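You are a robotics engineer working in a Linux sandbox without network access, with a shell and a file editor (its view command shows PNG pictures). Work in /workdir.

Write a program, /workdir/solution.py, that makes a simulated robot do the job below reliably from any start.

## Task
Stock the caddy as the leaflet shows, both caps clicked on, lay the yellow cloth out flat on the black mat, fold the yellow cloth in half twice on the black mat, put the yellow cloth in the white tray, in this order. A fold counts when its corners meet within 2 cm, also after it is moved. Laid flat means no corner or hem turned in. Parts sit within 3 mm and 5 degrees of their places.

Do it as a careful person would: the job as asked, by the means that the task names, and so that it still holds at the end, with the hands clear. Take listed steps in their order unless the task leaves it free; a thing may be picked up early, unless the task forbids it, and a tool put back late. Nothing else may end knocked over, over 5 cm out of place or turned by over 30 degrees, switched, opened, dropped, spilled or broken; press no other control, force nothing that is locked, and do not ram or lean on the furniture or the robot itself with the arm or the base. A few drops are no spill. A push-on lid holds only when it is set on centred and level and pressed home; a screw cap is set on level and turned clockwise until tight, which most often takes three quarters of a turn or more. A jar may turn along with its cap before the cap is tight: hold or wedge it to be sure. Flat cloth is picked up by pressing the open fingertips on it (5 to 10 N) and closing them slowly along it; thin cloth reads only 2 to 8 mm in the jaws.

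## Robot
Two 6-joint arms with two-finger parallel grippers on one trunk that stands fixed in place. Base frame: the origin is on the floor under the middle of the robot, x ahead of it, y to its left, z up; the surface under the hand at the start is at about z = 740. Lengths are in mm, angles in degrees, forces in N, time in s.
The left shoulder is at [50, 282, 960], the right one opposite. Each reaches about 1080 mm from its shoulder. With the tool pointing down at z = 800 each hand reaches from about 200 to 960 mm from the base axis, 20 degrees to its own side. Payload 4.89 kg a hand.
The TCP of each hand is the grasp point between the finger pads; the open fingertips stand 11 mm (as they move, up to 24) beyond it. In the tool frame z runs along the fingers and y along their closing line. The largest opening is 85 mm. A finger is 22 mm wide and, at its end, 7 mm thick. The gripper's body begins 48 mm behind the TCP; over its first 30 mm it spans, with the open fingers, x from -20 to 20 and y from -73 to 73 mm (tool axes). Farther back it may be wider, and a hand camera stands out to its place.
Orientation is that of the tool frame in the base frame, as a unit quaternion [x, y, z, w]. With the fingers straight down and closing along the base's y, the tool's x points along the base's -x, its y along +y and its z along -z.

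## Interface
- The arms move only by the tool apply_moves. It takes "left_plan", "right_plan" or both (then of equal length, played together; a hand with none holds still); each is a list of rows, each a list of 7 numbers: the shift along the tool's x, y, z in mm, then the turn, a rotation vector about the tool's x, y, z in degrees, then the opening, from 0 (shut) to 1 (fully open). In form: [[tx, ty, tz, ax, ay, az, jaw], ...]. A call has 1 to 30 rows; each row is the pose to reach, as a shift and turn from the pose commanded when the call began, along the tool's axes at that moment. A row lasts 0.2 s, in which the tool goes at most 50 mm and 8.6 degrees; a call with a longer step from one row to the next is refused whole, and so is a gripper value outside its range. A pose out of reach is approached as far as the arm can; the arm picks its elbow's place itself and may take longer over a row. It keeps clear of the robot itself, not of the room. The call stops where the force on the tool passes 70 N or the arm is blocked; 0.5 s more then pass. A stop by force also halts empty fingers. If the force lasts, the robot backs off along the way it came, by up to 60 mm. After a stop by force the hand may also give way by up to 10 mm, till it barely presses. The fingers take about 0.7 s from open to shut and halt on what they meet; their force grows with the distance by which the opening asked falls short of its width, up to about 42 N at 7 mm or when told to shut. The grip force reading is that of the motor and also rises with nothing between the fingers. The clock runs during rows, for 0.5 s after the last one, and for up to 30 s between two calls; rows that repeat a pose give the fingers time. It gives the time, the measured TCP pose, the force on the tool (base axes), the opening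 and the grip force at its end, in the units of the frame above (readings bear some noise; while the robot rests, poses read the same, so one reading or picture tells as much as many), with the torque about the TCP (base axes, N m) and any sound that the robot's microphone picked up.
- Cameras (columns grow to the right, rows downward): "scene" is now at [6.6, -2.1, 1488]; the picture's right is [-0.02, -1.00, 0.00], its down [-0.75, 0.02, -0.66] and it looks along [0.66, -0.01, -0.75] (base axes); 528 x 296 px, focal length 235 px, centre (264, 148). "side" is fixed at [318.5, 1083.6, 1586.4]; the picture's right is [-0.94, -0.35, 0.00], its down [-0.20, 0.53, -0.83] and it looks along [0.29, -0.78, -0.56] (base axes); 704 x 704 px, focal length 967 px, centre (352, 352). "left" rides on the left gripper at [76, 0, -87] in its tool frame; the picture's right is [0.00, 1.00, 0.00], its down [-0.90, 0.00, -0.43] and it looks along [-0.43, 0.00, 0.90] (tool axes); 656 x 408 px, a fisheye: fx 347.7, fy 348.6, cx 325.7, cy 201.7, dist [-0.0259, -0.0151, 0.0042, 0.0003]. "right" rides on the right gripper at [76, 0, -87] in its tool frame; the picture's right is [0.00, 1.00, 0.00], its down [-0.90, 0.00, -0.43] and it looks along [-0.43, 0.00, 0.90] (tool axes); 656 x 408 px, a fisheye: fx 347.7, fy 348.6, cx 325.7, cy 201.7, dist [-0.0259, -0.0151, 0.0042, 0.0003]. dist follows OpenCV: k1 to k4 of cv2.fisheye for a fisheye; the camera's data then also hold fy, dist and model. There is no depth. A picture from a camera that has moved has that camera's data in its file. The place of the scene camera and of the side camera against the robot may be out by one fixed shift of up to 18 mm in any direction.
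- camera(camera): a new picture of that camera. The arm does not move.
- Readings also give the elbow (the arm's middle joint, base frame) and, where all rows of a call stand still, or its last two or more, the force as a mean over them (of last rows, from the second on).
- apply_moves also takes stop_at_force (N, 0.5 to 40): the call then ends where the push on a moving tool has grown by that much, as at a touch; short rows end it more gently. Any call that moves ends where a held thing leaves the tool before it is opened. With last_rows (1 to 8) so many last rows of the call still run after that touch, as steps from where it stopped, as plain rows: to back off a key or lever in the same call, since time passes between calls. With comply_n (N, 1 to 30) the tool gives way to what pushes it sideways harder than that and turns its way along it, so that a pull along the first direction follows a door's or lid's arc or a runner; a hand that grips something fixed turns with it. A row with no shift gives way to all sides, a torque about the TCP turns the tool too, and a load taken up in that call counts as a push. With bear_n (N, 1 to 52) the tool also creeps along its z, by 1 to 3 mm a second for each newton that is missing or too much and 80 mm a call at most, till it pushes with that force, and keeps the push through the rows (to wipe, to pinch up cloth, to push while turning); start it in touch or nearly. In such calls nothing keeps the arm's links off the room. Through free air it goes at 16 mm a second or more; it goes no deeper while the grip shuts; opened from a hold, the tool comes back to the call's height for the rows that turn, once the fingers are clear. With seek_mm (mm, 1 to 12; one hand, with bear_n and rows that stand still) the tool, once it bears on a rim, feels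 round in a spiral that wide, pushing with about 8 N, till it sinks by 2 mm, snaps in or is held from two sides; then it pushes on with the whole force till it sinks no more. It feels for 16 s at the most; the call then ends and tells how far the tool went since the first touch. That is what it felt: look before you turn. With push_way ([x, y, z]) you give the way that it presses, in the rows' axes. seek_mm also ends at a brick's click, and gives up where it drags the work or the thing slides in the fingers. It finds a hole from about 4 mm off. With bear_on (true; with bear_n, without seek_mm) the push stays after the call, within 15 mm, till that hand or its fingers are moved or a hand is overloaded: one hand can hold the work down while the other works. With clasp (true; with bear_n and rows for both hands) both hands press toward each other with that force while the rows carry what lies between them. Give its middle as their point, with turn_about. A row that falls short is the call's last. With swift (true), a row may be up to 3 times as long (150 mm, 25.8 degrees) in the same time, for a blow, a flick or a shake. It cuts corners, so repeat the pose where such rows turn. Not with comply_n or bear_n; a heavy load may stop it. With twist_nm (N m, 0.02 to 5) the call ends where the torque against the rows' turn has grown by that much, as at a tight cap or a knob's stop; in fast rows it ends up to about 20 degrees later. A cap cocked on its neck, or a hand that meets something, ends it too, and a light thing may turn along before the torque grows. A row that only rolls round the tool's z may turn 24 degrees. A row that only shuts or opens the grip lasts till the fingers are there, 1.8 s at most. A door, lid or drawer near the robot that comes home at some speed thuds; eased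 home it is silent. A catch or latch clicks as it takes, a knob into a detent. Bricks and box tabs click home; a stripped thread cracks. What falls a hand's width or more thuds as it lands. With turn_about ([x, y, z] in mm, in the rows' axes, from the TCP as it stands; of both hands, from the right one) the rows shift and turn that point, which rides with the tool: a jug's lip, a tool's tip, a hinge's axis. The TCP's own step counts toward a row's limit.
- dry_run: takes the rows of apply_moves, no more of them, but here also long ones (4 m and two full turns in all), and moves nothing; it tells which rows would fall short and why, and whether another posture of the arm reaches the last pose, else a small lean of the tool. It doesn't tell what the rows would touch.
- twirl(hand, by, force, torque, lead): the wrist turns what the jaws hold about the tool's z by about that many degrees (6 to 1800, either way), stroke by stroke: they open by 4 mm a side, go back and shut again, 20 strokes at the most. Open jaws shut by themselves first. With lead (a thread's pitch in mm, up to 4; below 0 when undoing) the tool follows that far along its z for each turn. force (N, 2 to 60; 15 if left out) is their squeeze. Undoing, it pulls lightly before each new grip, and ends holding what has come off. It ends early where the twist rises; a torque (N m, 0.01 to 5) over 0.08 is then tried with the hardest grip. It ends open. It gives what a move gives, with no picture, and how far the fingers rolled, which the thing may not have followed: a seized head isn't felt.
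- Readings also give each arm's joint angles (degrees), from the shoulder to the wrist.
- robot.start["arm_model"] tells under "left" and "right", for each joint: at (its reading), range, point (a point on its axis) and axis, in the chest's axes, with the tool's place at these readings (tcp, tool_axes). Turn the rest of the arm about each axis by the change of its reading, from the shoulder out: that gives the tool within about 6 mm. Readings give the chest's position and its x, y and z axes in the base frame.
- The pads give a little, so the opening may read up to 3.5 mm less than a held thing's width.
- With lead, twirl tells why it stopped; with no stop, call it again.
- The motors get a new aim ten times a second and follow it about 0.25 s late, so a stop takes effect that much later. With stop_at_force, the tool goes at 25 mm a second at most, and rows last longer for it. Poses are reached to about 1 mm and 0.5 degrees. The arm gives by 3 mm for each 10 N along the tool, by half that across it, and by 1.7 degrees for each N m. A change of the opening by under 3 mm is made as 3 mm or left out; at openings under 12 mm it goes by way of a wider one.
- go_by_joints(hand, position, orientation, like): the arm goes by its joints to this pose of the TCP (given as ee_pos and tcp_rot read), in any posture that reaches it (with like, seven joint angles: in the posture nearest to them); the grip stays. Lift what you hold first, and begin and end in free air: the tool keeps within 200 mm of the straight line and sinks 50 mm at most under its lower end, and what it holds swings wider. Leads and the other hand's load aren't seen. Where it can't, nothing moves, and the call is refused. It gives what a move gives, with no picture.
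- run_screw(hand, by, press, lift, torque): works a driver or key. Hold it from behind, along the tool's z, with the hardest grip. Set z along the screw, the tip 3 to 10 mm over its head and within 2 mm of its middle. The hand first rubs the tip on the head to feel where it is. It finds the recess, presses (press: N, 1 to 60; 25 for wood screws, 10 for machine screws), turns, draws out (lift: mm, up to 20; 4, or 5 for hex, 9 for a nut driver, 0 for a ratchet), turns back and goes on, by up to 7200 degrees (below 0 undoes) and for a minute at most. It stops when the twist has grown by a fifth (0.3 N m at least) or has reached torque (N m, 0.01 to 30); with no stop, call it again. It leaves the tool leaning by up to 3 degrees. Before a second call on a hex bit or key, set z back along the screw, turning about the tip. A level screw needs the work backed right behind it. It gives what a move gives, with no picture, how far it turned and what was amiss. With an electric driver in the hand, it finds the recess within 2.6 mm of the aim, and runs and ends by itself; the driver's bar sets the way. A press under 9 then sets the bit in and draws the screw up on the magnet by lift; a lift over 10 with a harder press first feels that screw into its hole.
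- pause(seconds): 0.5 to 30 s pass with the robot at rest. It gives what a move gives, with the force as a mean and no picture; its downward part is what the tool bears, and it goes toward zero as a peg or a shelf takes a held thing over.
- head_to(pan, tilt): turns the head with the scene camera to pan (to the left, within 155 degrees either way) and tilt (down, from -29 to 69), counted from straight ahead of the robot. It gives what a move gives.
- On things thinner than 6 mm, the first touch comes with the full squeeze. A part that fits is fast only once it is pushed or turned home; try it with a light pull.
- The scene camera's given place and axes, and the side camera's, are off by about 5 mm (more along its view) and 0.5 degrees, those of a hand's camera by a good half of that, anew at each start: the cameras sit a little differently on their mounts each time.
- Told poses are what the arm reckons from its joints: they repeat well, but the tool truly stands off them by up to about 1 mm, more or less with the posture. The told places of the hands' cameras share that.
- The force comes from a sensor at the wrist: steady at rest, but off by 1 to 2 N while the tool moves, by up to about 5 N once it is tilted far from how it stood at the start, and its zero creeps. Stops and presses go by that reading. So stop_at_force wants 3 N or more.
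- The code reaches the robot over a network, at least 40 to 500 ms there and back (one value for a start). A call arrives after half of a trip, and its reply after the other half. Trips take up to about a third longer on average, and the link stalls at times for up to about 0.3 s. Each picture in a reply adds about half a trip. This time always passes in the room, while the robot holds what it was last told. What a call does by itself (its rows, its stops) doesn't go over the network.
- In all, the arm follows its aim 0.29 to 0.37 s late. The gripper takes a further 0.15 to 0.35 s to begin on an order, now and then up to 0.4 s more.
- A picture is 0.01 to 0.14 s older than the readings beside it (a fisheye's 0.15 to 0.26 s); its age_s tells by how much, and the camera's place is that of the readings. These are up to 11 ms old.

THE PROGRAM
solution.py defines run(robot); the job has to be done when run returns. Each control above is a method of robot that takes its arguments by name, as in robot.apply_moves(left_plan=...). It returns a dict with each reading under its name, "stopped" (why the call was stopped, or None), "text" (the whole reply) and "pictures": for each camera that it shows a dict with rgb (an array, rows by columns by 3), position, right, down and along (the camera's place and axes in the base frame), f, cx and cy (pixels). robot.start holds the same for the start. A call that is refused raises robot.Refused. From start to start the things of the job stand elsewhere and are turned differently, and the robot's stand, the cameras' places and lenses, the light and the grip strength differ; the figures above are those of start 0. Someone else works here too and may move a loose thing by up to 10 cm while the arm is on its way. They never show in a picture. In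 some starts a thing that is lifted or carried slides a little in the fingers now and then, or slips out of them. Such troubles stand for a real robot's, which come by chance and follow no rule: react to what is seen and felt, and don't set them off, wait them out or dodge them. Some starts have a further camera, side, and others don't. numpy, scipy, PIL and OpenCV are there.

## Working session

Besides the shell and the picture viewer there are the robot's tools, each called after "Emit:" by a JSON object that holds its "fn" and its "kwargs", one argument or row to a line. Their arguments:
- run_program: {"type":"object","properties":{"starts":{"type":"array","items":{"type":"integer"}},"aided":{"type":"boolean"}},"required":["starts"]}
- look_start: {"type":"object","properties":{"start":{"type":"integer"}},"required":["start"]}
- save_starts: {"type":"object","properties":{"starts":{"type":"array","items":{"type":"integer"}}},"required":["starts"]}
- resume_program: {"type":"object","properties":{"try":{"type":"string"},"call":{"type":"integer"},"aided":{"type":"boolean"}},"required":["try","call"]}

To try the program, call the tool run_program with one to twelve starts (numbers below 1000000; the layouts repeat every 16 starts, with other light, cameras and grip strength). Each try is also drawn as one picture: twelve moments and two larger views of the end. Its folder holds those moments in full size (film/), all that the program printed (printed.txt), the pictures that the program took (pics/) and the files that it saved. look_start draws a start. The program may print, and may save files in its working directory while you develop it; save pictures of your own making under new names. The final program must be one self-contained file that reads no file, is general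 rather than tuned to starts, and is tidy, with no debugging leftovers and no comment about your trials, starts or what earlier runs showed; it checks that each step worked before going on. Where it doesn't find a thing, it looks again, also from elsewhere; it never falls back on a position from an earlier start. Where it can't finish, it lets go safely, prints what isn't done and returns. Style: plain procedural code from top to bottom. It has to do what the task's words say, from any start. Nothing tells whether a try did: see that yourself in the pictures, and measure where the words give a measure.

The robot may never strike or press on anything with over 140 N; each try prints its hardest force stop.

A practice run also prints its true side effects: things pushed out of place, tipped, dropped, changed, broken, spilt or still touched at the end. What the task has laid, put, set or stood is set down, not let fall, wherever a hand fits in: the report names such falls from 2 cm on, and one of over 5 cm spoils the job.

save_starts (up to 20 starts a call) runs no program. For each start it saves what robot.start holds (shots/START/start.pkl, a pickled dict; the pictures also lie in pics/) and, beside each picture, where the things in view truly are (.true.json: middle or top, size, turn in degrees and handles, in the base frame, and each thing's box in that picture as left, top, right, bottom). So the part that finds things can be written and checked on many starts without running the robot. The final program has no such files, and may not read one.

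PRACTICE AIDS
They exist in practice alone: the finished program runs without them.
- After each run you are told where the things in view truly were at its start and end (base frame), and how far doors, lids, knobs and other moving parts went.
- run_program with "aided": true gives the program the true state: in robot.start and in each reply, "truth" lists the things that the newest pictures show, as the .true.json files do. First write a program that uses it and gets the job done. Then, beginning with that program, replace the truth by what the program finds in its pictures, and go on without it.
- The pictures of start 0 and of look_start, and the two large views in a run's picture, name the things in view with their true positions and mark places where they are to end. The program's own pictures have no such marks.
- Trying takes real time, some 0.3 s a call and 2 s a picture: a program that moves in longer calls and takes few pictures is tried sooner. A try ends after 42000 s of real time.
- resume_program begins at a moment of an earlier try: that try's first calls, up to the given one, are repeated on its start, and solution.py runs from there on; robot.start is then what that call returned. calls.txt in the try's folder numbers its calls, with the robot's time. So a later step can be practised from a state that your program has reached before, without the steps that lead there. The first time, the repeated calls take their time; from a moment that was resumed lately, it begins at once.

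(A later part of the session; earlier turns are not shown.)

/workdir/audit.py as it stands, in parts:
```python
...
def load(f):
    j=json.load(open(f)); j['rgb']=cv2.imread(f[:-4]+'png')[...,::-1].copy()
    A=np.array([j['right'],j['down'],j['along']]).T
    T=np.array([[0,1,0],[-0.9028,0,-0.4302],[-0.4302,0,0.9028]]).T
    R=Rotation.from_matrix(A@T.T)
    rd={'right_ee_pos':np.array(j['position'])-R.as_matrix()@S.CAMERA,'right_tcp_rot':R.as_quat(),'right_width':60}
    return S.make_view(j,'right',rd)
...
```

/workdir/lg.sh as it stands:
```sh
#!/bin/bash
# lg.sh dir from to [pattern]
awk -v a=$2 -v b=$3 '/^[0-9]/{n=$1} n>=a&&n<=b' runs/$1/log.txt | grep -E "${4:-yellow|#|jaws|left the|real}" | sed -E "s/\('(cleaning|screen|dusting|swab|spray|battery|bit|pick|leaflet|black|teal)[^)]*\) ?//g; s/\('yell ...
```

```bash
cd /workdir && for s in 415; do echo == $s; grep -E "# (DO|flat\?|tip|span|anywhere|levels)|left the|leaves|slip" runs/156_start$s/log.txt | sed 's/  */ /g; s/CENTRE.*//' | cut -c1-130 | sed -n 1,90p; done; ls runs/156_start402/o*.png | sed 's/.*\///' | tr '\n' ' '; echo; ls runs/156_start415/o*.png | sed 's/.*\///' | tr '\n' ' '; echo;  ls runs/156_start412/o*.png | sed 's/.*\///' | tr '\n' ' '; cat ex.py
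```

```text
== 415
 # flat? 0.18 [ 69.83 201.66 91.98 180.34] 9.82 [ 2. 0.44 14.28 2.47]
 # DO open
 # anywhere [ 141.13 -386.6 ] 0.00
 # tip [-61.03 50.37] 345.53 21.52 2.12
 # span 371.12
 # tip [-16.18 -64.01] 272.41 -47.61 5.56
 # span 262.66
 # tip [ -3.41 -158.4 ] 242.65 -38.04 3.78
 # tip [ -7.48 -58.05] 262.09 -55.74 15.09
 # tip [-72.27 20.54] 238.28 60.30 15.00
 # tip [-31.96 -85.86] 295.43 -61.64 4.67
 # span 300.49
 # tip [-114.89 -47.12] 230.63 12.23 11.61
 # tip [-66.68 -72.8 ] 322.85 -57.40 5.55
 # span 361.37
 # tip [-84.58 -47.98] 228.30 21.18 14.97
 # tip [-76.31 -59.19] 326.28 -56.21 4.74
 # span 336.26
 # tip [-31.82 -90.79] 222.25 12.82 14.01
 # flat? 0.33 [354.92 166.15 354.92 166.15] 93.37 [125.66 82. 12.95 11.37]
 # DO open
 # anywhere [ 21.2 -159. ] 0.00
 # tip [ 3.21 11.69] 271.05 29.96 2.12
 # span 271.30
 # tip [ -56.49 -115.34] 229.42 5.02 13.28
 # tip [-77.28 -32.74] 321.28 20.61 13.32
 # tip [-131. 5.39] 297.92 73.61 12.32
 # tip [-16.01 39.41] 250.20 10.00 6.44
 # tip [-157.99 -27.81] 297.08 74.46 14.57
 # tip [-58.57 -34.66] 303.20 -58.25 6.59
 # span 315.79
 # tip [ -35.64 -112.96] 237.03 -29.47 13.12
 # tip [-88.56 -18.83] 329.63 -46.06 3.48
 # span 328.51
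 # tip [-60.24 -80.98] 227.43 2.40 12.55
 # tip [-43.6 -74.51] 300.16 -59.11 8.44
 # span 325.77
 # tip [-111.56 -43.36] 232.96 16.68 12.74
 # tip [-69.61 -46.62] 317.94 -49.73 4.97
 # span 338.52
 # tip [-91.36 -52.45] 228.35 4.49 10.39
 # span 240.23
 # tip [-182.33 -155.17] 237.06 -24.99 3.17
 # flat? 0.90 [254.83 286.29 273.95 292.71] 9.92 [ 7.4 1.22 4.48 18.1 ]
 # DO open
 # anywhere [ -69.49 -197.9 ] 0.00
 # levels [1.34]
 # tip [-18.7 -55.23] 264.54 27.85 10.11
 # tip [-73.93 37.88] 290.35 46.50 2.12
 # span 296.05
 # tip [-120.83 -74.71] 251.45 -9.82 13.57
 # tip [-59.07 -78.56] 318.21 -57.49 2.48
 # span 340.12
 # tip [-96.58 -55.21] 232.76 10.44 14.65
 # tip [-23.79 -97.48] 294.39 -55.31 9.75
 # span 308.99
 # tip [-110.57 -70.95] 244.60 -3.71 8.41
 # span 250.24
 # tip [-185.16 -134.98] 245.00 -19.33 2.12
 # span 253.89
 # flat? 0.97 [301.31 297.57 274.86 280.61] 4.42 [ 8.93 14.08 7.47 17.32]
 # DO open
 # anywhere [ 72.4 -158.35] 0.00
 # levels [1.24]
 # tip [ -44.59 -136.72] 280.49 -19.83 10.12
 # tip [-85.96 -63.18] 260.70 18.96 2.77
 # span 289.60
 # tip [-98.11 -44.56] 212.94 10.88 17.32
 # tip [-9.29 37.9 ] 246.29 65.29 12.34
 # tip [-116.86 -83.67] 308.68 -53.56 2.50
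 # span 303.51
 # tip [-101.45 -77.04] 239.69 -1.53 16.87
 # tip [-43.56 -42.01] 292.07 11.42 6.30
 # span 307.54
 # tip [-119.64 -34.09] 226.98 -12.48 20.87
 # tip [ 7.01 30.5 ] 228.88 49.32 8.40
 # span 250.22
 # tip [-140.83 18.99] 216.52 18.07 16.41
 # tip [ 25.72 -105.87] 255.28 -46.64 8.90
 # span 260.98
 # tip [-161.81 -18.93] 248.73 0.90 14.50
 # flat? 0.73 [225.33 185.76 298.18 310.45] 8.18 [24.65 5.85 1.1 23.35]
 # DO open
 # anywhere [-21.59 74.68] 0.00
 # levels [1.04]
 # tip [ -0.25 -77.6 ] 241.94 0.73 14.70
 # tip [-66.88 -48.85] 244.97 6.27 2.12
 # span 270.23
 # tip [ -27.67 -150.8 ] 248.27 -34.21 13.82
 # tip [-80.81 -55.59] 331.14 -53.16 4.13
o1023.png o1058.png o1064.png o1071.png o1078.png o1100.png o1123.png o1146.png o1169.png o1182.png o1199.png o1217.png o1234.png o1249.png o1268.png o173.png o185.png o191.png o213.png o235.png o242.png o267.png o289.png o311.png o334.png o358.png o371.png o388.png o404.png o429.png o464.png o486.png o492.png o514.png o520.png o543.png o566.png o589.png o614.png o650.png o656.png o679.png o701.png o707.png o730.png o736.png o742.png o749.png o771.png o777.png o800.png o823.png o846.png o867.png o901.png o923.png o929.png o952.png o975.png o998.png 
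o1000.png o1006.png o1029.png o1035.png o1058.png o1064.png o1087.png o1110.png o1134.png o1160.png o1173.png o1190.png o1208.png o1225.png o1244.png o1263.png o164.png o176.png o201.png o223.png o245.png o251.png o258.png o280.png o286.png o308.png o314.png o336.png o345.png o357.png o379.png o385.png o391.png o398.png o406.png o412.png o434.png o440.png o462.png o468.png o491.png o497.png o520.png o542.png o552.png o587.png o593.png o615.png o621.png o644.png o650.png o673.png o696.png o719.png o745.png o779.png o785.png o807.png o813.png o819.png o842.png o848.png o871.png o877.png o900.png o906.png o929.png o938.png o972.png o978.png 
o153.png o170.png o187.png o201.png o218.png o229.png o235.png o242.png o249.png o255.png o264.png o275.png o281.png o288.png o295.png o301.png o312.png o324.png o346.png o368.png o391.png o404.png o417.png o434.png o448.png o465.png o480.png o499.png from dev import *
import os
d=sys.argv[1]; ims=[];lab=[]
for a in sys.argv[3:]:
    dd,n=(a.split(':') if ':' in a else (d,a))
    if '_' not in dd: dd=d.split('_')[0]+'_start'+dd
    if n[0]=='o':
        im=cv2.imread('runs/%s/o%03d.png'%(dd,int(n[1:])))[45:-45,45:-45,::-1]; im=np.uint8(np.clip(im*(215/np.percentile(im[...,0],90)),0,255)); im=cv2.resize(im,(300,300),interpolation=cv2.INTER_AREA)
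    else:
        v=view(dd,int(n)); im=v['rgb'][60:360,175:475].astype(float); im=np.uint8(np.clip((im/255)**.7*270,0,255))
    ims.append(im); lab.append(a)
mont(ims,"v/a.png",int(sys.argv[2]),0.85,lab)
```

```bash
cd /workdir && python3 ex.py 156_start402 6 o185 o191 o213 o235 o242 o267 o289 o311 o334 o358 o1169 o1199 412:o391 412:o404 412:o417 412:o434 412:o448 412:o465 415:o176 415:o201 415:o223 415:o245 415:o1160 415:o1190
```

```text
(no output)
```

View /workdir/v/a.png

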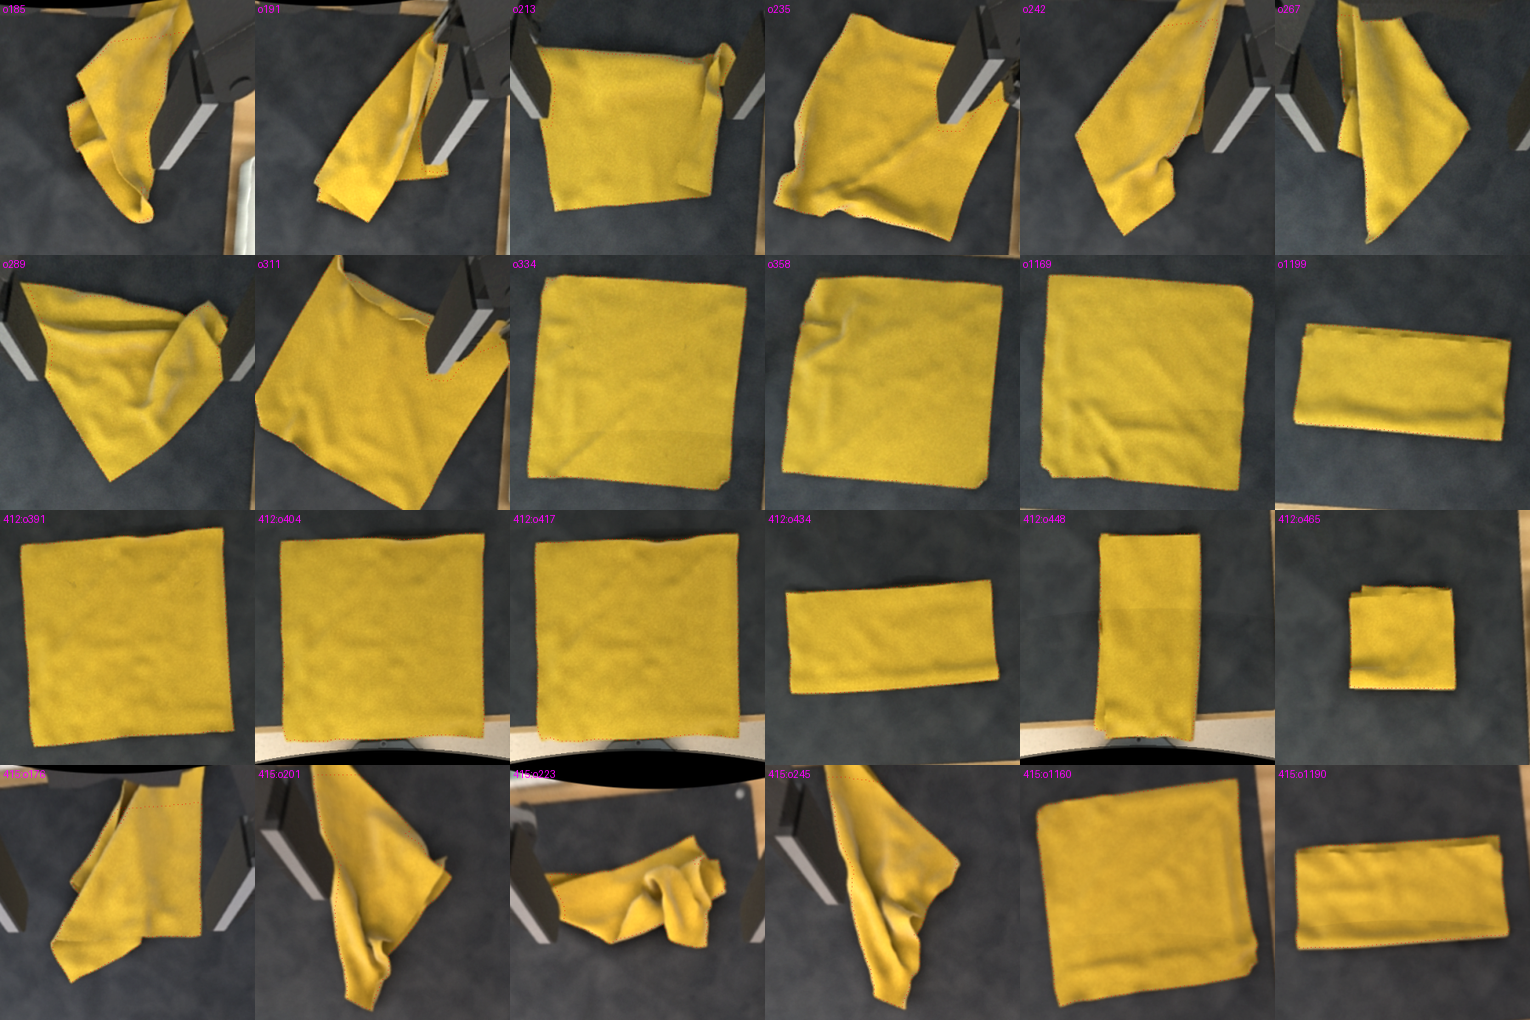

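```bash
cd /workdir && ./lg.sh 156_start412 430 466 "." | cut -c1-190; echo; ./lg.sh 156_start402 1160 1235 "TRUE|edge|corner|DO"; echo; ./lg.sh 156_start415 1150 1226 "TRUE|edge|corner|DO"
```

```text
430 park/go_through 13 t991 2s l [430,440,1000] F[0,-1,-1] w84.8 g0  
431 see_cloth/go_through 16 t995 2s r [521,-5,1076] F[0,0,1] w44.8 g0  
432 CAM right stand_back/see_cloth [[646,152,751],[647,150,743],[664,-142,743],[664,-140,745]],0,756.0)
433 see_cloth/go_through 6 t998 1s r [690,-16,1082] F[0,0,1] w44.8 g0  
434 CAM right stand_back/see_cloth
  # outline 2 True 0.52 [-118.74 -202.74] [ 35.1  101.09]
  # TRUE [[646,152,751],[647,150,743],[664,-142,743],[664,-140,745]] 0.50 756.00 CENTRE 581.61 0.88 gaps [3,8,291,292,293,295]
  # folded? 1 [-2.39  0.78  7.78  8.52] 4.20 5.32
  # DO fold2
  # edge [-266.14 -120.55] 96.38 (-70,10)
435 hover/go_through 15 t1002 2s l [575,102,816] F[1,-2,0] w24.0 g0 r [587,-101,816] F[0,0,1] w24.0 g0  
436 hover/go_through 8 t1004 1s l [575,101,778] F[0,-1,0] w24.0 g0 r [586,-101,778] F[0,0,1] w24.0 g0  
437 CAM right tow_to_edge/tow
  # still there 1.00 99
438 tow/press_cloth 9 t1007 6s l [574,101,768] F[1,0,9] w24.0 g0 r [587,-101,767] F[-2,-1,11] w24.4 g1  
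439 tow/press_cloth 4 t1009 5s l [575,101,768] F[-1,0,10] w24.0 g0 r [587,-101,767] F[-2,-1,10] w24.0 g0  
440 tow/go_through 17 t1014 14s l [410,-25,768] F[4,3,10] w22.8 g1 r [612,-18,767] F[3,-2,9] w24.4 g1  
441 rise/go_through 7 t1016 3s l [409,-26,895] F[0,-2,-1] w25.2 g0 r [611,-17,895] F[0,0,1] w24.0 g0  
442 rise/go_through 1 t1017 1s l [410,-26,900] F[0,-1,-1] w25.2 g0  
443 park/go_through 11 t1020 2s l [429,439,1000] F[0,-2,-2] w85.2 g0  
444 rise/go_through 1 t1021 1s r [611,-17,900] F[0,0,0] w24.0 g0  
445 see_cloth/go_through 25 t1027 3s r [521,-5,1077] F[1,0,0] w24.0 g0  
446 CAM right stand_back/see_cloth [[362,49,743],[375,65,738],[660,54,743],[655,56,743]],0,755.0)
447 see_cloth/go_through 6 t1029 1s r [690,-16,1082] F[0,0,1] w24.0 g0  
448 CAM right stand_back/see_cloth
  # outline 2 True 0.50 [-266.64 -144.9 ] [38.71 21.5 ]
  # TRUE [[362,49,743],[375,65,738],[660,54,743],[655,56,743]] 0.50 755.00 CENTRE 509.61 -13.38 gaps [5,21,280,285,293,298]
  # edge [18.15 23.41] -52.34 (-70,10)
449 take_by_faces/go_through 19 t1034 3s l [373,44,800] F[0,0,-1] w80.4 g0 r [380,-60,800] F[1,-2,1] w80.0 g0  
450 CAM right take_side/take_by_faces
  # still there 0.95 146
451 creep/go_through 9 t1037 3s l [379,44,755] F[0,-1,0] w80.4 g0 r [384,-57,755] F[1,-1,1] w80.0 g0  
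452 creep/go_through 8 t1039 4s l [403,44,741] F[-1,-1,-1] w80.4 g0 r [407,-58,741] F[1,-2,1] w80.0 g0  
453 take_side/take_by_faces 17 t1043 10s l [375,45,775] F[0,0,-2] w20.8 g0 r [381,-59,775] F[1,-1,0] w20.8 g0  
454 take_side/take_by_faces 6 t1045 6s l [367,44,769] F[0,0,-2] w2.4 g32 r [372,-60,769] F[1,-1,0] w2.4 g31  
455 carry/go_through 12 t1049 13s l [575,40,837] F[0,-1,0] w2.4 g32 r [571,-65,837] F[1,0,1] w2.4 g31  
456 CAM left fold_in_half/corner_at [[575,41,837],[575,57,819],[660,54,743],[651,56,744]],0.27,842.0)
  # corner left [659.79  52.6 ] [ 2.17 -0.67]
457 CAM right fold_in_half/corner_at
  # corner right [659.68 -83.33] [0.45 9.98]
458 carry/go_through 6 t1051 8s l [645,38,776] F[0,-3,0] w2.4 g32 r [638,-67,778] F[0,0,7] w2.8 g32  
459 fold_in_half/jaws 1 t1054 10s l [645,38,776] F[0,-3,0] w45.2 g0 r [638,-67,779] F[1,0,0] w44.8 g0  
460 rise/go_through 7 t1056 3s l [645,37,899] F[1,-2,0] w45.2 g0 r [638,-66,897] F[0,0,0] w44.8 g0  
461 park/go_through 14 t1060 2s l [429,439,1000] F[0,-2,0] w85.2 g0  
462 see_cloth/go_through 14 t1064 2s r [521,-4,1076] F[1,0,0] w44.8 g0  
463 CAM right stand_back/see_cloth [[670,38,745],[650,54,758],[660,54,743],[652,57,744]],0.26,768.0)
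464 see_cloth/go_through 6 t1066 1s r [689,-17,1082] F[0,0,1] w44.8 g0  
465 CAM right stand_back/see_cloth
  # outline 2 True 0.26 [-107.16 -148.7 ] [47.09  8.64]
  # TRUE [[670,38,745],[650,54,758],[660,54,743],[652,57,744]] 0.26 768.00 CENTRE 595.11 -19.37 gaps [9,14,18,19,26,29]
  # folded? 2 [-1.16 -0.85  1.73  3.03] 9.07 11.03
  # DO tray
466 find_tray/go_through 10 t1070 2s r [605,-314,1012] F[0,1,0] w44.8 g0  

  # TRUE [[426,-152,747],[708,-164,761],[738,121,743],[458,116,743]] 0.98 761.00 CENTRE 582.62 -21.00 gaps [270,280,283,287,376,415]
  # DO fold1
  # edge [-57.88 -59.51] -18.66 (-70,10)
1172 CAM right tow_to_edge/tow
  # TRUE [[346,-146,738],[628,-161,761],[663,123,743],[382,127,732]] 0.98 761.00 CENTRE 506.87 -16.50 gaps [275,281,283,287,380,416]
  # edge [17.05 19.67] -17.57 (-70,10)
1190 CAM left fold_in_half/corner_at [[558,-162,833],[624,-161,761],[659,123,743],[575,117,813]],0.55,833.0)
  # corner left [656.61 121.48] [-8.38 -1.62]
1191 CAM right fold_in_half/corner_at [[558,-162,833],[624,-161,761],[659,123,743],[575,117,814]],0.55,833.0)
  # corner right [ 624.09 -165.27] [-17.51   6.49]
  # TRUE [[630,-167,755],[632,-170,757],[659,123,743],[637,112,754]] 0.51 758.00 CENTRE 575.12 -15.75 gaps [4,27,279,282,292,295]
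  # DO fold2
  # edge [-275.38 -127.77] 126.88 (-70,10)
1202 CAM right tow_to_edge/tow
  # TRUE [[646,-11,756],[650,-14,759],[372,26,730],[367,-6,749]] 0.50 759.00 CENTRE 497.37 -63.50 gaps [6,38,278,279,282,283]
  # edge [18.07 24.87] -62.70 (-70,10)
1225 CAM left fold_in_half/corner_at [[642,-9,757],[647,-12,759],[573,5,830],[568,-30,828]],0.28,841.0)
  # corner left [649.38 -18.57] [ -5.19 -11.96]
1226 CAM right fold_in_half/corner_at
  # corner right [ 637.23 -146.63] [-0.24  6.01]
  # TRUE [[645,-9,752],[650,-9,754],[651,-18,756],[648,-50,744]] 0.27 767.00 CENTRE 575.87 -73.62 gaps [5,9,12,34,42,42]
  # DO tray

  # TRUE [[761,-125,743],[713,157,755],[431,131,745],[493,-139,754]] 0.95 756.00 CENTRE 597.24 4.31 gaps [269,277,283,286,369,418]
  # DO fold1
  # edge [-77.03 -84.56] -73.37 (-70,10)
1163 CAM right tow_to_edge/tow [[761,-125,743],[713,157,755],[431,131,745],[492,-140,754]],0.95,755.0)
  # TRUE [[660,-135,743],[618,148,754],[334,126,739],[382,-141,752]] 0.98 754.00 CENTRE 498.99 -1.69 gaps [272,278,285,286,373,418]
  # edge [17.33 15.74] -67.78 (-70,10)
1181 CAM left fold_in_half/corner_at [[657,-131,743],[609,150,754],[542,145,831],[578,-124,812]],0.54,831.0)
  # corner left [610.66 150.38] [-18.92  -6.58]
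1182 CAM right fold_in_half/corner_at
  # corner right [ 655.48 -128.71] [-5.37  1.13]
  # TRUE [[661,-124,743],[638,163,756],[634,165,758],[640,-111,745]] 0.52 758.00 CENTRE 579.24 16.31 gaps [5,25,274,276,288,291]
  # DO fold2
  # edge [-289.73 -146.67] 86.94 (-70,10)
1193 CAM right tow_to_edge/tow
  # TRUE [[638,77,743],[344,58,750],[342,54,746],[623,53,745]] 0.51 758.00 CENTRE 494.49 -0.94 gaps [6,28,279,281,295,297]
  # edge [18.11 22.99] -61.70 (-70,10)
1216 CAM left fold_in_half/corner_at [[632,72,743],[555,76,830],[556,65,836],[616,47,745]],0.27,843.0)
  # corner left [631.21  69.93] [-5.28 -8.22]
1217 CAM right fold_in_half/corner_at [[632,72,743],[554,76,830],[556,65,836],[616,47,745]],0.27,843.0)
  # corner right [637.18 -68.16] [-9.52 -0.27]
  # TRUE [[631,73,743],[633,65,745],[645,62,745],[616,46,744]] 0.26 770.00 CENTRE 573.24 -6.19 gaps [8,12,18,26,31,33]
  # DO tray
```

```bash
cd /workdir && cat > t37.py <<'EOF'
import glob,re,sys,numpy as np
R=[]
for d in sorted(glob.glob('runs/*_start*')):
    n=int(d[5:].split('_')[0])
    if n<int(sys.argv[1]): continue
    try: L=open(d+'/log.txt').read().splitlines()
    except: continue
    M=[l for l in L if l.startswith('  # mat')]
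    if not M or not any('DO fold1' in l for l in L): continue
    m=np.array(list(map(float,re.search(r'\[([^]]*)\]',M[0])[1].split())))[:2]; a=np.radians(float(M[0].split(']')[1].split()[0]))
    F=np.array([[np.cos(a),np.sin(a)],[-np.sin(a),np.cos(a)]])
    c=None; tips=[]
    for i,l in enumerate(L):
        if '# TRUE' in l: c=np.array(eval(re.search(r'TRUE (\[\[.*?\]\])',l)[1]),float)
        if '# tip' in l:
            p=m+np.array(list(map(float,re.search(r'\[([^]]*)\]',l)[1].split())))@F; dist,by,flaw=map(float,l.split(']')[1].split())
            taken=any('take_by_faces' in x for x in L[i:i+14]) and 'hover' in ' '.join(L[i+1:i+3])
            e=np.sort(np.linalg.norm(c[:,:2]-p,axis=1)); num=[x for x in L[:i] if x[:1].isdigit()][-1].split()[0]
            tips.append((flaw,e[0],e[1],taken,num))
    gap=max(np.linalg.norm(c[i]-c[j]) for i in range(4) for j in range(i))
    R.append((d,gap,tips,sum('DO open' in l for l in L)))
print(len(R),'runs', sum(r[1]>20 for r in R))
T=np.array([t[:4] for r in R for t in r[2]])
for lo,hi in ((0,2.5),(2.5,3.5),(3.5,4.5),(4.5,5.5),(5.5,7),(7,9),(9,12),(12,99)):
    s=T[(T[:,0]>=lo)&(T[:,0]<hi)]
    print(lo,hi,len(s),'true',(s[:,1]<10).sum(),'near',((s[:,1]>=10)&(s[:,1]<45)).sum(),'far',(s[:,1]>=45).sum(),'taken near',(s[:,3]*(s[:,1]>=10)*(s[:,1]<45)).sum())
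for d,gap,tips,o in R:
    bad=[(t[4],round(t[0],1),round(t[1])) for t in tips if t[3] and 10<=t[1]<45]
    if gap>19 or bad: print(d[5:],int(d.split('start')[1])%16,'gap',round(gap),'opens',o,'grabs',sum(t[3] for t in tips),bad)
EOF
python3 t37.py 100
```

```text
45 runs 9
0 2.5 131 true 121 near 3 far 7 taken near 3.0
2.5 3.5 30 true 20 near 3 far 7 taken near 1.0
3.5 4.5 20 true 12 near 3 far 5 taken near 2.0
4.5 5.5 11 true 4 near 2 far 5 taken near 1.0
5.5 7 23 true 12 near 3 far 8 taken near 1.0
7 9 18 true 6 near 6 far 6 taken near 4.0
9 12 29 true 14 near 9 far 6 taken near 3.0
12 99 97 true 48 near 39 far 10 taken near 1.0
115_start242 2 gap 9 opens 1 grabs 6 [('183', 4.5, 37)]
116_start247 7 gap 19 opens 2 grabs 5 []
116_start256 0 gap 7 opens 1 grabs 3 [('187', 3.5, 18)]
116_start263 7 gap 20 opens 1 grabs 3 []
116_start264 8 gap 372 opens 4 grabs 8 [('249', 2.1, 11), ('417', 2.1, 10)]
127_start308 4 gap 339 opens 12 grabs 6 []
127_start309 5 gap 14 opens 4 grabs 12 [('198', 1.8, 42)]
127_start311 7 gap 27 opens 2 grabs 7 [('325', 8.6, 22)]
127_start326 6 gap 22 opens 2 grabs 3 []
127_start327 7 gap 21 opens 1 grabs 3 []
156_start402 2 gap 41 opens 5 grabs 25 [('191', 7.7, 25), ('656', 6.6, 32), ('800', 10.2, 17), ('952', 8.0, 16), ('1078', 11.9, 11)]
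156_start405 5 gap 9 opens 2 grabs 10 [('321', 4.0, 16)]
156_start407 7 gap 16 opens 1 grabs 3 [('195', 3.2, 10)]
156_start408 8 gap 21 opens 1 grabs 3 []
156_start412 12 gap 28 opens 5 grabs 3 []
156_start415 15 gap 32 opens 5 grabs 28 [('520', 10.4, 10), ('877', 8.4, 15), ('1087', 13.8, 14)]
```

```bash
cd /workdir && ./lg.sh 156_start412 153 325 "TRUE|anywhere|DO|tip|span|jaws|carry|levels|work" | sed 's/CENTRE.*//' | cut -c1-150
```

```text
  # TRUE [[810,-275,741],[918,-250,742],[744,-300,756],[725,-297,741]] 0.17 803.00 
  # DO open
  # anywhere [  90.05 -355.99] 0.00
156 CAM right spread_cloth/take_anywhere [[810,-275,741],[918,-250,742],[744,-301,753],[726,-298,741]],0.17,801.0)
157 take_anywhere/jaws 1 t315 14s r [761,-276,775] F[1,0,1] w1.6 g0  
160 carry/go_through 30 t325 7s r [475,34,1154] F[1,0,1] w0.0 g25  
161 carry/go_through 7 t327 1s r [384,82,1157] F[0,0,1] w0.0 g26  
164 leave_cloth/jaws 1 t335 1s r [423,85,790] F[0,0,1] w49.6 g0  
  # TRUE [[809,-276,741],[918,-250,742],[731,-308,757],[725,-315,741]] 0.20 803.00 
  # DO open
  # anywhere [ 188.96 -276.16] 0.00
173 CAM right spread_cloth/take_anywhere [[809,-278,741],[920,-246,742],[717,-295,751],[718,-312,741]],0.22,790.0)
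174 take_anywhere/jaws 1 t352 19s r [829,-252,778] F[-1,1,7] w7.2 g29  
177 carry/go_through 29 t361 40s r [385,85,1156] F[1,0,0] w6.4 g28  
178 carry/go_through 18 t365 28s r [858,-64,812] F[0,0,1] w6.4 g26  
  # TRUE [[867,-87,763],[845,43,748],[790,-130,743],[855,-38,751]] 0.13 823.00 
183 carry/go_through 27 t379 42s r [384,83,1156] F[0,0,1] w6.4 g25  
184 carry/go_through 14 t382 20s r [787,-69,810] F[1,0,1] w6.0 g26  
  # TRUE [[794,-90,757],[775,54,752],[756,-113,743],[781,-19,751]] 0.14 820.00 
  # tip [160.75 -15.28] 113.71 69.87 20.16
189 carry/go_through 30 t397 40s r [507,18,1153] F[1,-1,0] w6.0 g26  
190 carry/go_through 8 t399 13s r [385,84,1156] F[1,0,0] w6.0 g26  
191 carry/go_through 25 t405 31s r [857,-69,811] F[0,0,1] w6.0 g25  
  # TRUE [[865,-91,757],[860,-11,743],[785,-151,752],[836,-70,749]] 0.14 819.00 
196 carry/go_through 30 t419 36s r [383,82,1155] F[0,0,0] w6.0 g25  
197 carry/go_through 2 t420 5s r [383,82,1155] F[0,1,0] w6.0 g25  
198 carry/go_through 19 t425 23s r [752,-70,810] F[0,0,1] w6.0 g25  
  # TRUE [[756,-87,754],[784,50,754],[740,-89,743],[771,-17,745]] 0.13 819.00 
  # tip [134.82 -13.62] 114.01 46.90 6.71
203 carry/go_through 26 t438 31s r [383,81,1156] F[1,0,0] w6.0 g25  
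204 carry/go_through 15 t442 18s r [856,-63,808] F[0,0,0] w6.0 g25  
  # TRUE [[860,-81,752],[858,54,745],[796,-146,744],[845,-30,744]] 0.14 816.00 
210 leave_cloth/jaws 1 t451 8s r [856,-63,789] F[1,-1,1] w50.4 g0  
  # TRUE [[862,-78,754],[858,51,743],[800,-151,743],[846,-29,743]] 0.16 800.00 
  # DO open
  # anywhere [ 226.81 -180.79] 0.00
221 CAM right spread_cloth/take_anywhere [[865,-77,750],[856,50,751],[800,-151,743],[846,-29,743]],0.17,793.0)
222 take_anywhere/jaws 1 t477 31s r [837,-81,776] F[0,0,2] w4.0 g8  
225 carry/go_through 27 t486 30s r [384,84,1156] F[0,0,0] w3.6 g7  
226 carry/go_through 18 t491 21s r [857,-66,811] F[1,0,0] w3.6 g7  
  # TRUE [[865,-45,762],[710,-38,744],[849,-83,743],[866,18,743]] 0.20 825.00 
  # tip [ 89.07 -85.99] 152.71 -6.75 8.84
231 carry/go_through 27 t504 27s r [384,81,1157] F[1,0,0] w3.6 g6  
232 carry/go_through 14 t508 15s r [787,-70,810] F[1,0,0] w3.2 g6  
  # TRUE [[682,20,752],[644,-42,743],[786,-75,743],[804,29,750]] 0.20 819.00 
  # tip [ 26.87 -98.4 ] 141.43 32.85 13.97
237 carry/go_through 30 t522 28s r [505,18,1152] F[1,-1,0] w3.2 g7  
238 carry/go_through 8 t524 9s r [383,83,1155] F[1,0,0] w3.2 g6  
239 carry/go_through 25 t530 24s r [858,-66,811] F[0,0,1] w3.2 g6  
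  # TRUE [[786,15,744],[716,-27,743],[837,-96,743],[861,-2,741]] 0.18 816.00 
  # tip [ 92.25 -82.19] 151.16 23.20 5.62
244 carry/go_through 30 t544 29s r [383,83,1155] F[1,0,0] w3.2 g6  
245 carry/go_through 2 t546 5s r [384,83,1155] F[1,0,0] w3.2 g6  
246 carry/go_through 19 t550 18s r [753,-71,811] F[1,0,0] w3.2 g5  
  # TRUE [[633,27,753],[610,-22,749],[749,-69,743],[770,23,743]] 0.20 817.00 
  # tip [ -8.73 -67.36] 152.20 20.93 17.56
251 carry/go_through 26 t564 22s r [385,86,1155] F[0,0,0] w2.8 g6  
252 carry/go_through 15 t568 14s r [857,-65,810] F[1,0,1] w2.8 g5  
  # TRUE [[741,38,755],[714,-15,750],[847,-76,743],[832,20,743]] 0.21 811.00 
  # tip [141.26 -23.14] 140.43 90.35 5.66
258 leave_cloth/jaws 1 t577 5s r [856,-65,790] F[1,0,1] w50.4 g0  
  # TRUE [[742,38,755],[714,-17,749],[845,-77,745],[833,21,743]] 0.22 801.00 
  # DO open
  # anywhere [149.18 -81.2 ] 0.00
267 CAM right spread_cloth/take_anywhere [[742,45,755],[715,-16,751],[845,-76,744],[833,21,743]],0.22,794.0)
268 take_anywhere/jaws 1 t596 10s r [808,-39,776] F[0,0,1] w6.4 g18  
271 carry/go_through 29 t606 27s r [385,81,1157] F[1,0,0] w6.0 g18  
272 carry/go_through 18 t610 19s r [857,-65,810] F[0,-1,1] w6.0 g18  
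  # TRUE [[799,2,755],[785,-63,755],[745,-112,743],[791,-49,743]] 0.16 818.00 
  # tip [ 142.33 -165.85] 99.88 -24.78 9.54
277 carry/go_through 27 t624 37s r [384,82,1156] F[0,0,0] w6.0 g16  
278 carry/go_through 14 t627 17s r [786,-69,809] F[0,0,0] w6.0 g17  
  # TRUE [[717,-14,765],[715,-81,748],[686,-61,743],[728,48,749]] 0.20 817.00 
  # tip [109.34 -14.73] 126.75 58.42 2.22
283 carry/go_through 30 t642 30s r [505,16,1153] F[1,-1,0] w5.2 g31  
284 carry/go_through 8 t644 12s r [383,83,1155] F[0,0,0] w5.2 g32  
285 carry/go_through 25 t650 28s r [856,-66,810] F[1,0,1] w5.2 g32  
  # TRUE [[799,0,755],[783,-71,762],[753,-118,743],[772,-89,744]] 0.15 817.00 
  # tip [ 127.48 -171.54] 115.52 -16.90 23.22
290 carry/go_through 30 t664 39s r [383,83,1155] F[0,0,0] w5.2 g32  
291 carry/go_through 2 t665 6s r [383,83,1155] F[0,0,0] w5.2 g32  
292 carry/go_through 19 t670 25s r [752,-72,811] F[0,0,0] w4.8 g32  
  # TRUE [[686,-32,759],[701,-78,743],[682,7,743],[686,54,761]] 0.18 819.00 
  # tip [83.97  2.07] 139.63 70.74 15.11
297 carry/go_through 26 t683 25s r [384,85,1156] F[1,0,0] w4.8 g32  
298 carry/go_through 15 t687 16s r [856,-66,808] F[1,0,1] w4.8 g32  
  # TRUE [[781,-16,773],[789,-91,744],[742,-97,743],[779,41,750]] 0.20 813.00 
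  # tip [175.8  -23.36] 120.85 101.49 16.81
304 leave_cloth/jaws 1 t696 7s r [856,-66,790] F[1,0,1] w50.4 g0  
  # TRUE [[782,-7,771],[788,-90,744],[741,-98,743],[779,41,748]] 0.22 798.00 
  # DO open
  # anywhere [144.37 -91.65] 0.00
315 CAM right spread_cloth/take_anywhere [[780,-10,762],[787,-90,744],[741,-98,743],[779,41,748]],0.22,795.0)
316 take_anywhere/jaws 1 t723 27s r [808,-41,776] F[1,0,2] w3.2 g13  
319 carry/go_through 30 t732 26s r [385,85,1156] F[1,0,0] w3.2 g13  
320 carry/go_through 1 t733 4s r [385,85,1156] F[1,0,0] w3.2 g13  
321 carry/go_through 18 t738 15s r [855,-65,809] F[1,0,0] w3.2 g12  
  # TRUE [[842,-50,792],[722,14,771],[542,-43,744],[759,83,773]] 0.51 810.00 
  # tip [-81.02 -95.23] 316.11 13.19 2.12
```

```bash
cd /workdir && python3 ex.py 156_start415 6 o164 o176 o251 o258 o280 o308 o336 o357 o379 o542 o552 o587 o719 o745 o779 o972 o1134 o1160; ./lg.sh 156_start415 164 202 "TRUE|anywhere|DO|tip|span|jaws|carry|levels|work|faces" | sed 's/CENTRE.*//' | cut -c1-150
```

```text
  # TRUE [[864,-262,742],[975,-243,742],[850,-294,756],[776,-287,741]] 0.19 812.00 
  # DO open
  # anywhere [ 141.13 -386.6 ] 0.00
167 CAM right spread_cloth/take_anywhere [[864,-262,742],[975,-243,742],[829,-299,760],[776,-288,741]],0.18,801.0)
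168 take_anywhere/jaws 1 t323 16s r [805,-260,775] F[0,1,1] w2.9 g8  
171 carry/go_through 30 t332 19s r [516,25,1152] F[0,0,1] w2.4 g8  
172 carry/go_through 9 t335 7s r [362,98,1155] F[0,0,0] w2.4 g8  
173 carry/go_through 18 t339 13s r [841,-26,810] F[0,1,1] w2.9 g8  
  # TRUE [[530,124,743],[598,-64,744],[834,-53,781],[660,98,744]] 0.49 801.00 
  # tip [-61.03  50.37] 345.53 21.52 2.12
184 take_by_faces/go_through 19 t362 15s l [352,64,800] F[1,0,2] w80.8 g0  
187 take_trailing/take_by_faces 17 t371 13s l [353,64,775] F[1,0,2] w20.8 g0  
188 take_trailing/take_by_faces 6 t373 8s l [345,63,769] F[2,0,3] w1.9 g22  
189 carry/go_through 20 t378 21s l [608,184,1085] F[0,0,0] w1.6 g21 r [641,-120,1086] F[1,1,0] w2.4 g8  
190 carry/go_through 13 t381 13s l [606,216,1086] F[0,-2,0] w1.9 g22 r [643,-152,1086] F[0,2,0] w2.9 g8 row 13 (right hand): the force on the tool cha
  # span 371.12
191 carry/go_through 18 t386 16s l [655,209,825] F[0,0,0] w1.6 g22 r [690,-134,825] F[0,1,1] w2.4 g7  
194 leave_cloth/jaws 1 t391 4s r [690,-134,790] F[0,0,1] w50.4 g0  
197 carry/go_through 29 t402 20s l [378,-73,1155] F[0,0,0] w1.6 g22  
198 carry/go_through 18 t406 15s l [824,144,810] F[0,0,0] w1.6 g22  
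  # TRUE [[826,138,799],[650,-35,743],[457,77,759],[671,-26,760]] 0.45 799.00 
  # tip [-16.18 -64.01] 272.41 -47.61 5.56
```

View /workdir/v/a.png

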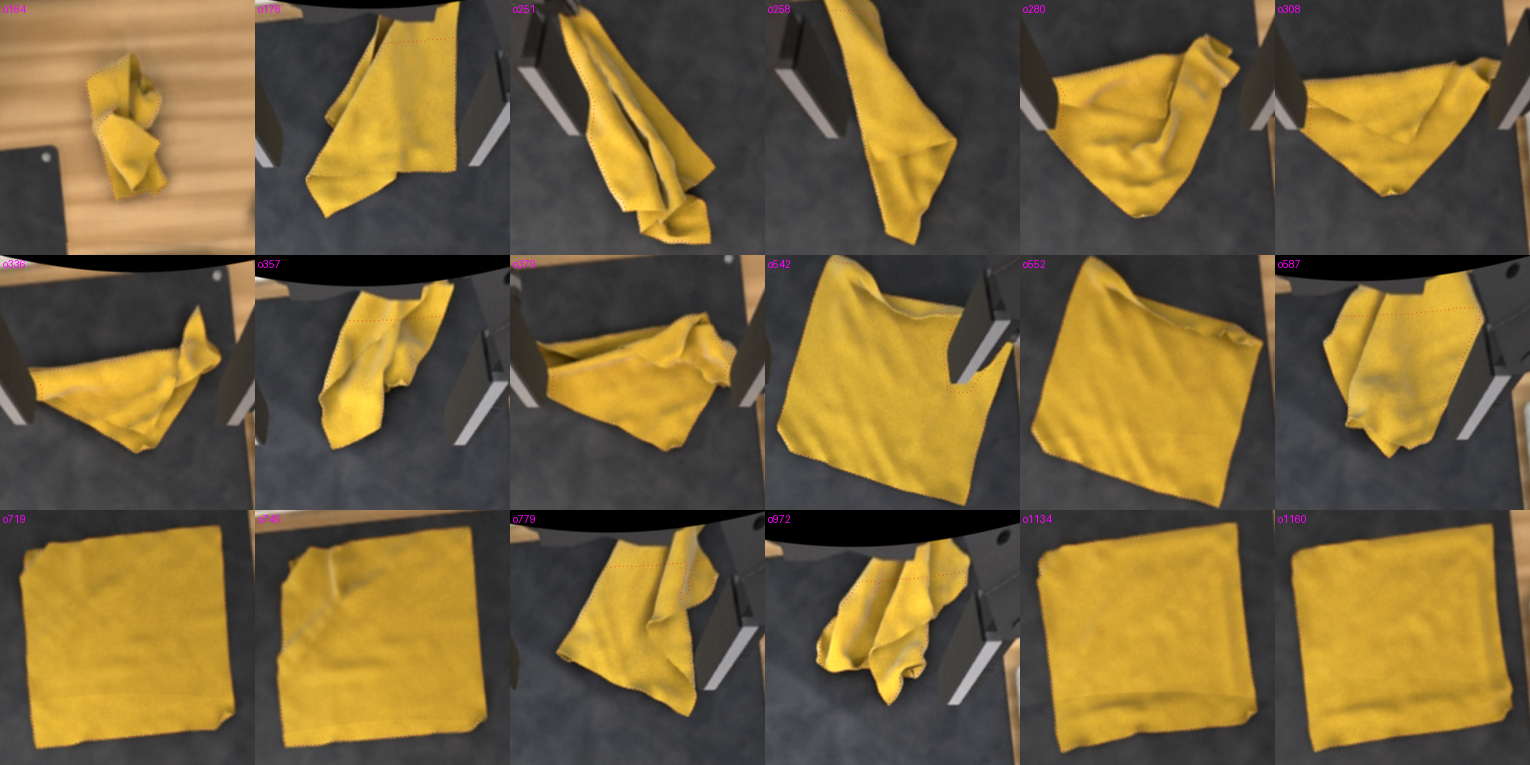

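```bash
cd /workdir && python3 - <<'EOF'
import numpy as np
AB=np.load('/tmp/AB.npy'); names=[400,401,402,403,405,406,407,408,412,413,414,415]
for n,(a,b) in zip(names,AB): print(n,'after fold2',a[1:].astype(int).tolist(),'tray',b[1:].astype(int).tolist())
g=[i for i,n in enumerate(names) if n not in (402,412,415)]
print(AB[g].mean(0).round(1)[:,1:].tolist()); print(AB[g].std(0).round(1)[:,1:].tolist())
EOF
grep -h "real time" runs/156_*/log.txt | tr '\n' ' '
```

```text
400 after fold2 [[-4, -3, 1], [6, 5, 5], [-4, 0, 4]] tray [[-3, -2, 1], [7, 4, 5], [-6, -3, 4]]
401 after fold2 [[-2, -2, 1], [-1, 8, 3], [-3, 3, 7]] tray [[1, 1, 2], [2, 8, 6], [0, 2, 10]]
402 after fold2 [[0, -5, -2], [41, -2, -10], [9, 1, 2]] tray [[-3, -4, -1], [37, -4, -10], [15, 3, 1]]
403 after fold2 [[0, -1, 2], [-1, 3, 4], [1, 0, 5]] tray [[0, -1, 2], [0, 2, 4], [0, -4, 5]]
405 after fold2 [[1, 7, 3], [5, 8, 3], [-1, 1, 5]] tray [[4, 6, 4], [5, 6, 5], [0, -2, 6]]
406 after fold2 [[-1, -2, 1], [3, 9, 3], [-2, 4, 7]] tray [[-1, -2, 2], [3, 6, 5], [-1, 1, 8]]
407 after fold2 [[0, -4, 2], [-3, 2, 4], [-4, -6, 15]] tray [[-1, -2, 3], [-1, 3, 6], [-5, -7, 14]]
408 after fold2 [[2, -3, 4], [-3, 2, 7], [2, -3, 16]] tray [[8, -1, 3], [5, 4, 5], [9, -5, 18]]
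412 after fold2 [[-3, -8, 1], [16, 10, 2], [0, -10, 15]] tray [[-2, -9, 1], [16, 9, 1], [2, -11, 15]]
413 after fold2 [[3, -2, 2], [2, 5, 3], [-2, -4, 4]] tray [[4, -2, 2], [3, 2, 3], [-1, -9, 5]]
414 after fold2 [[-3, 1, 2], [3, 6, 2], [-1, 1, 9]] tray [[-1, 1, 2], [4, 4, 2], [0, -2, 10]]
415 after fold2 [[27, -15, 1], [11, 14, 2], [8, 2, 2]] tray [[27, -12, 1], [10, 15, 0], [5, 1, 2]]
[[[-0.4, -1.0, 2.0], [1.2, 5.3, 3.8], [-1.6, -0.4, 8.0]], [[1.2, -0.2, 2.3], [3.1, 4.3, 4.6], [-0.4, -3.2, 8.9]]]
[[[2.2, 3.1, 0.9], [3.2, 2.5, 1.4], [1.9, 3.1, 4.3]], [[3.3, 2.5, 0.8], [2.4, 1.9, 1.3], [4.0, 3.3, 4.4]]]
real time 2089.52 real time 1277.61 real time 7107.67 real time 1318.35 real time 2653.97 real time 1501.74 real time 1683.46 real time 1322.60 real time 2933.81 real time 1838.81 real time 1441.67 real time 7843.45 
```

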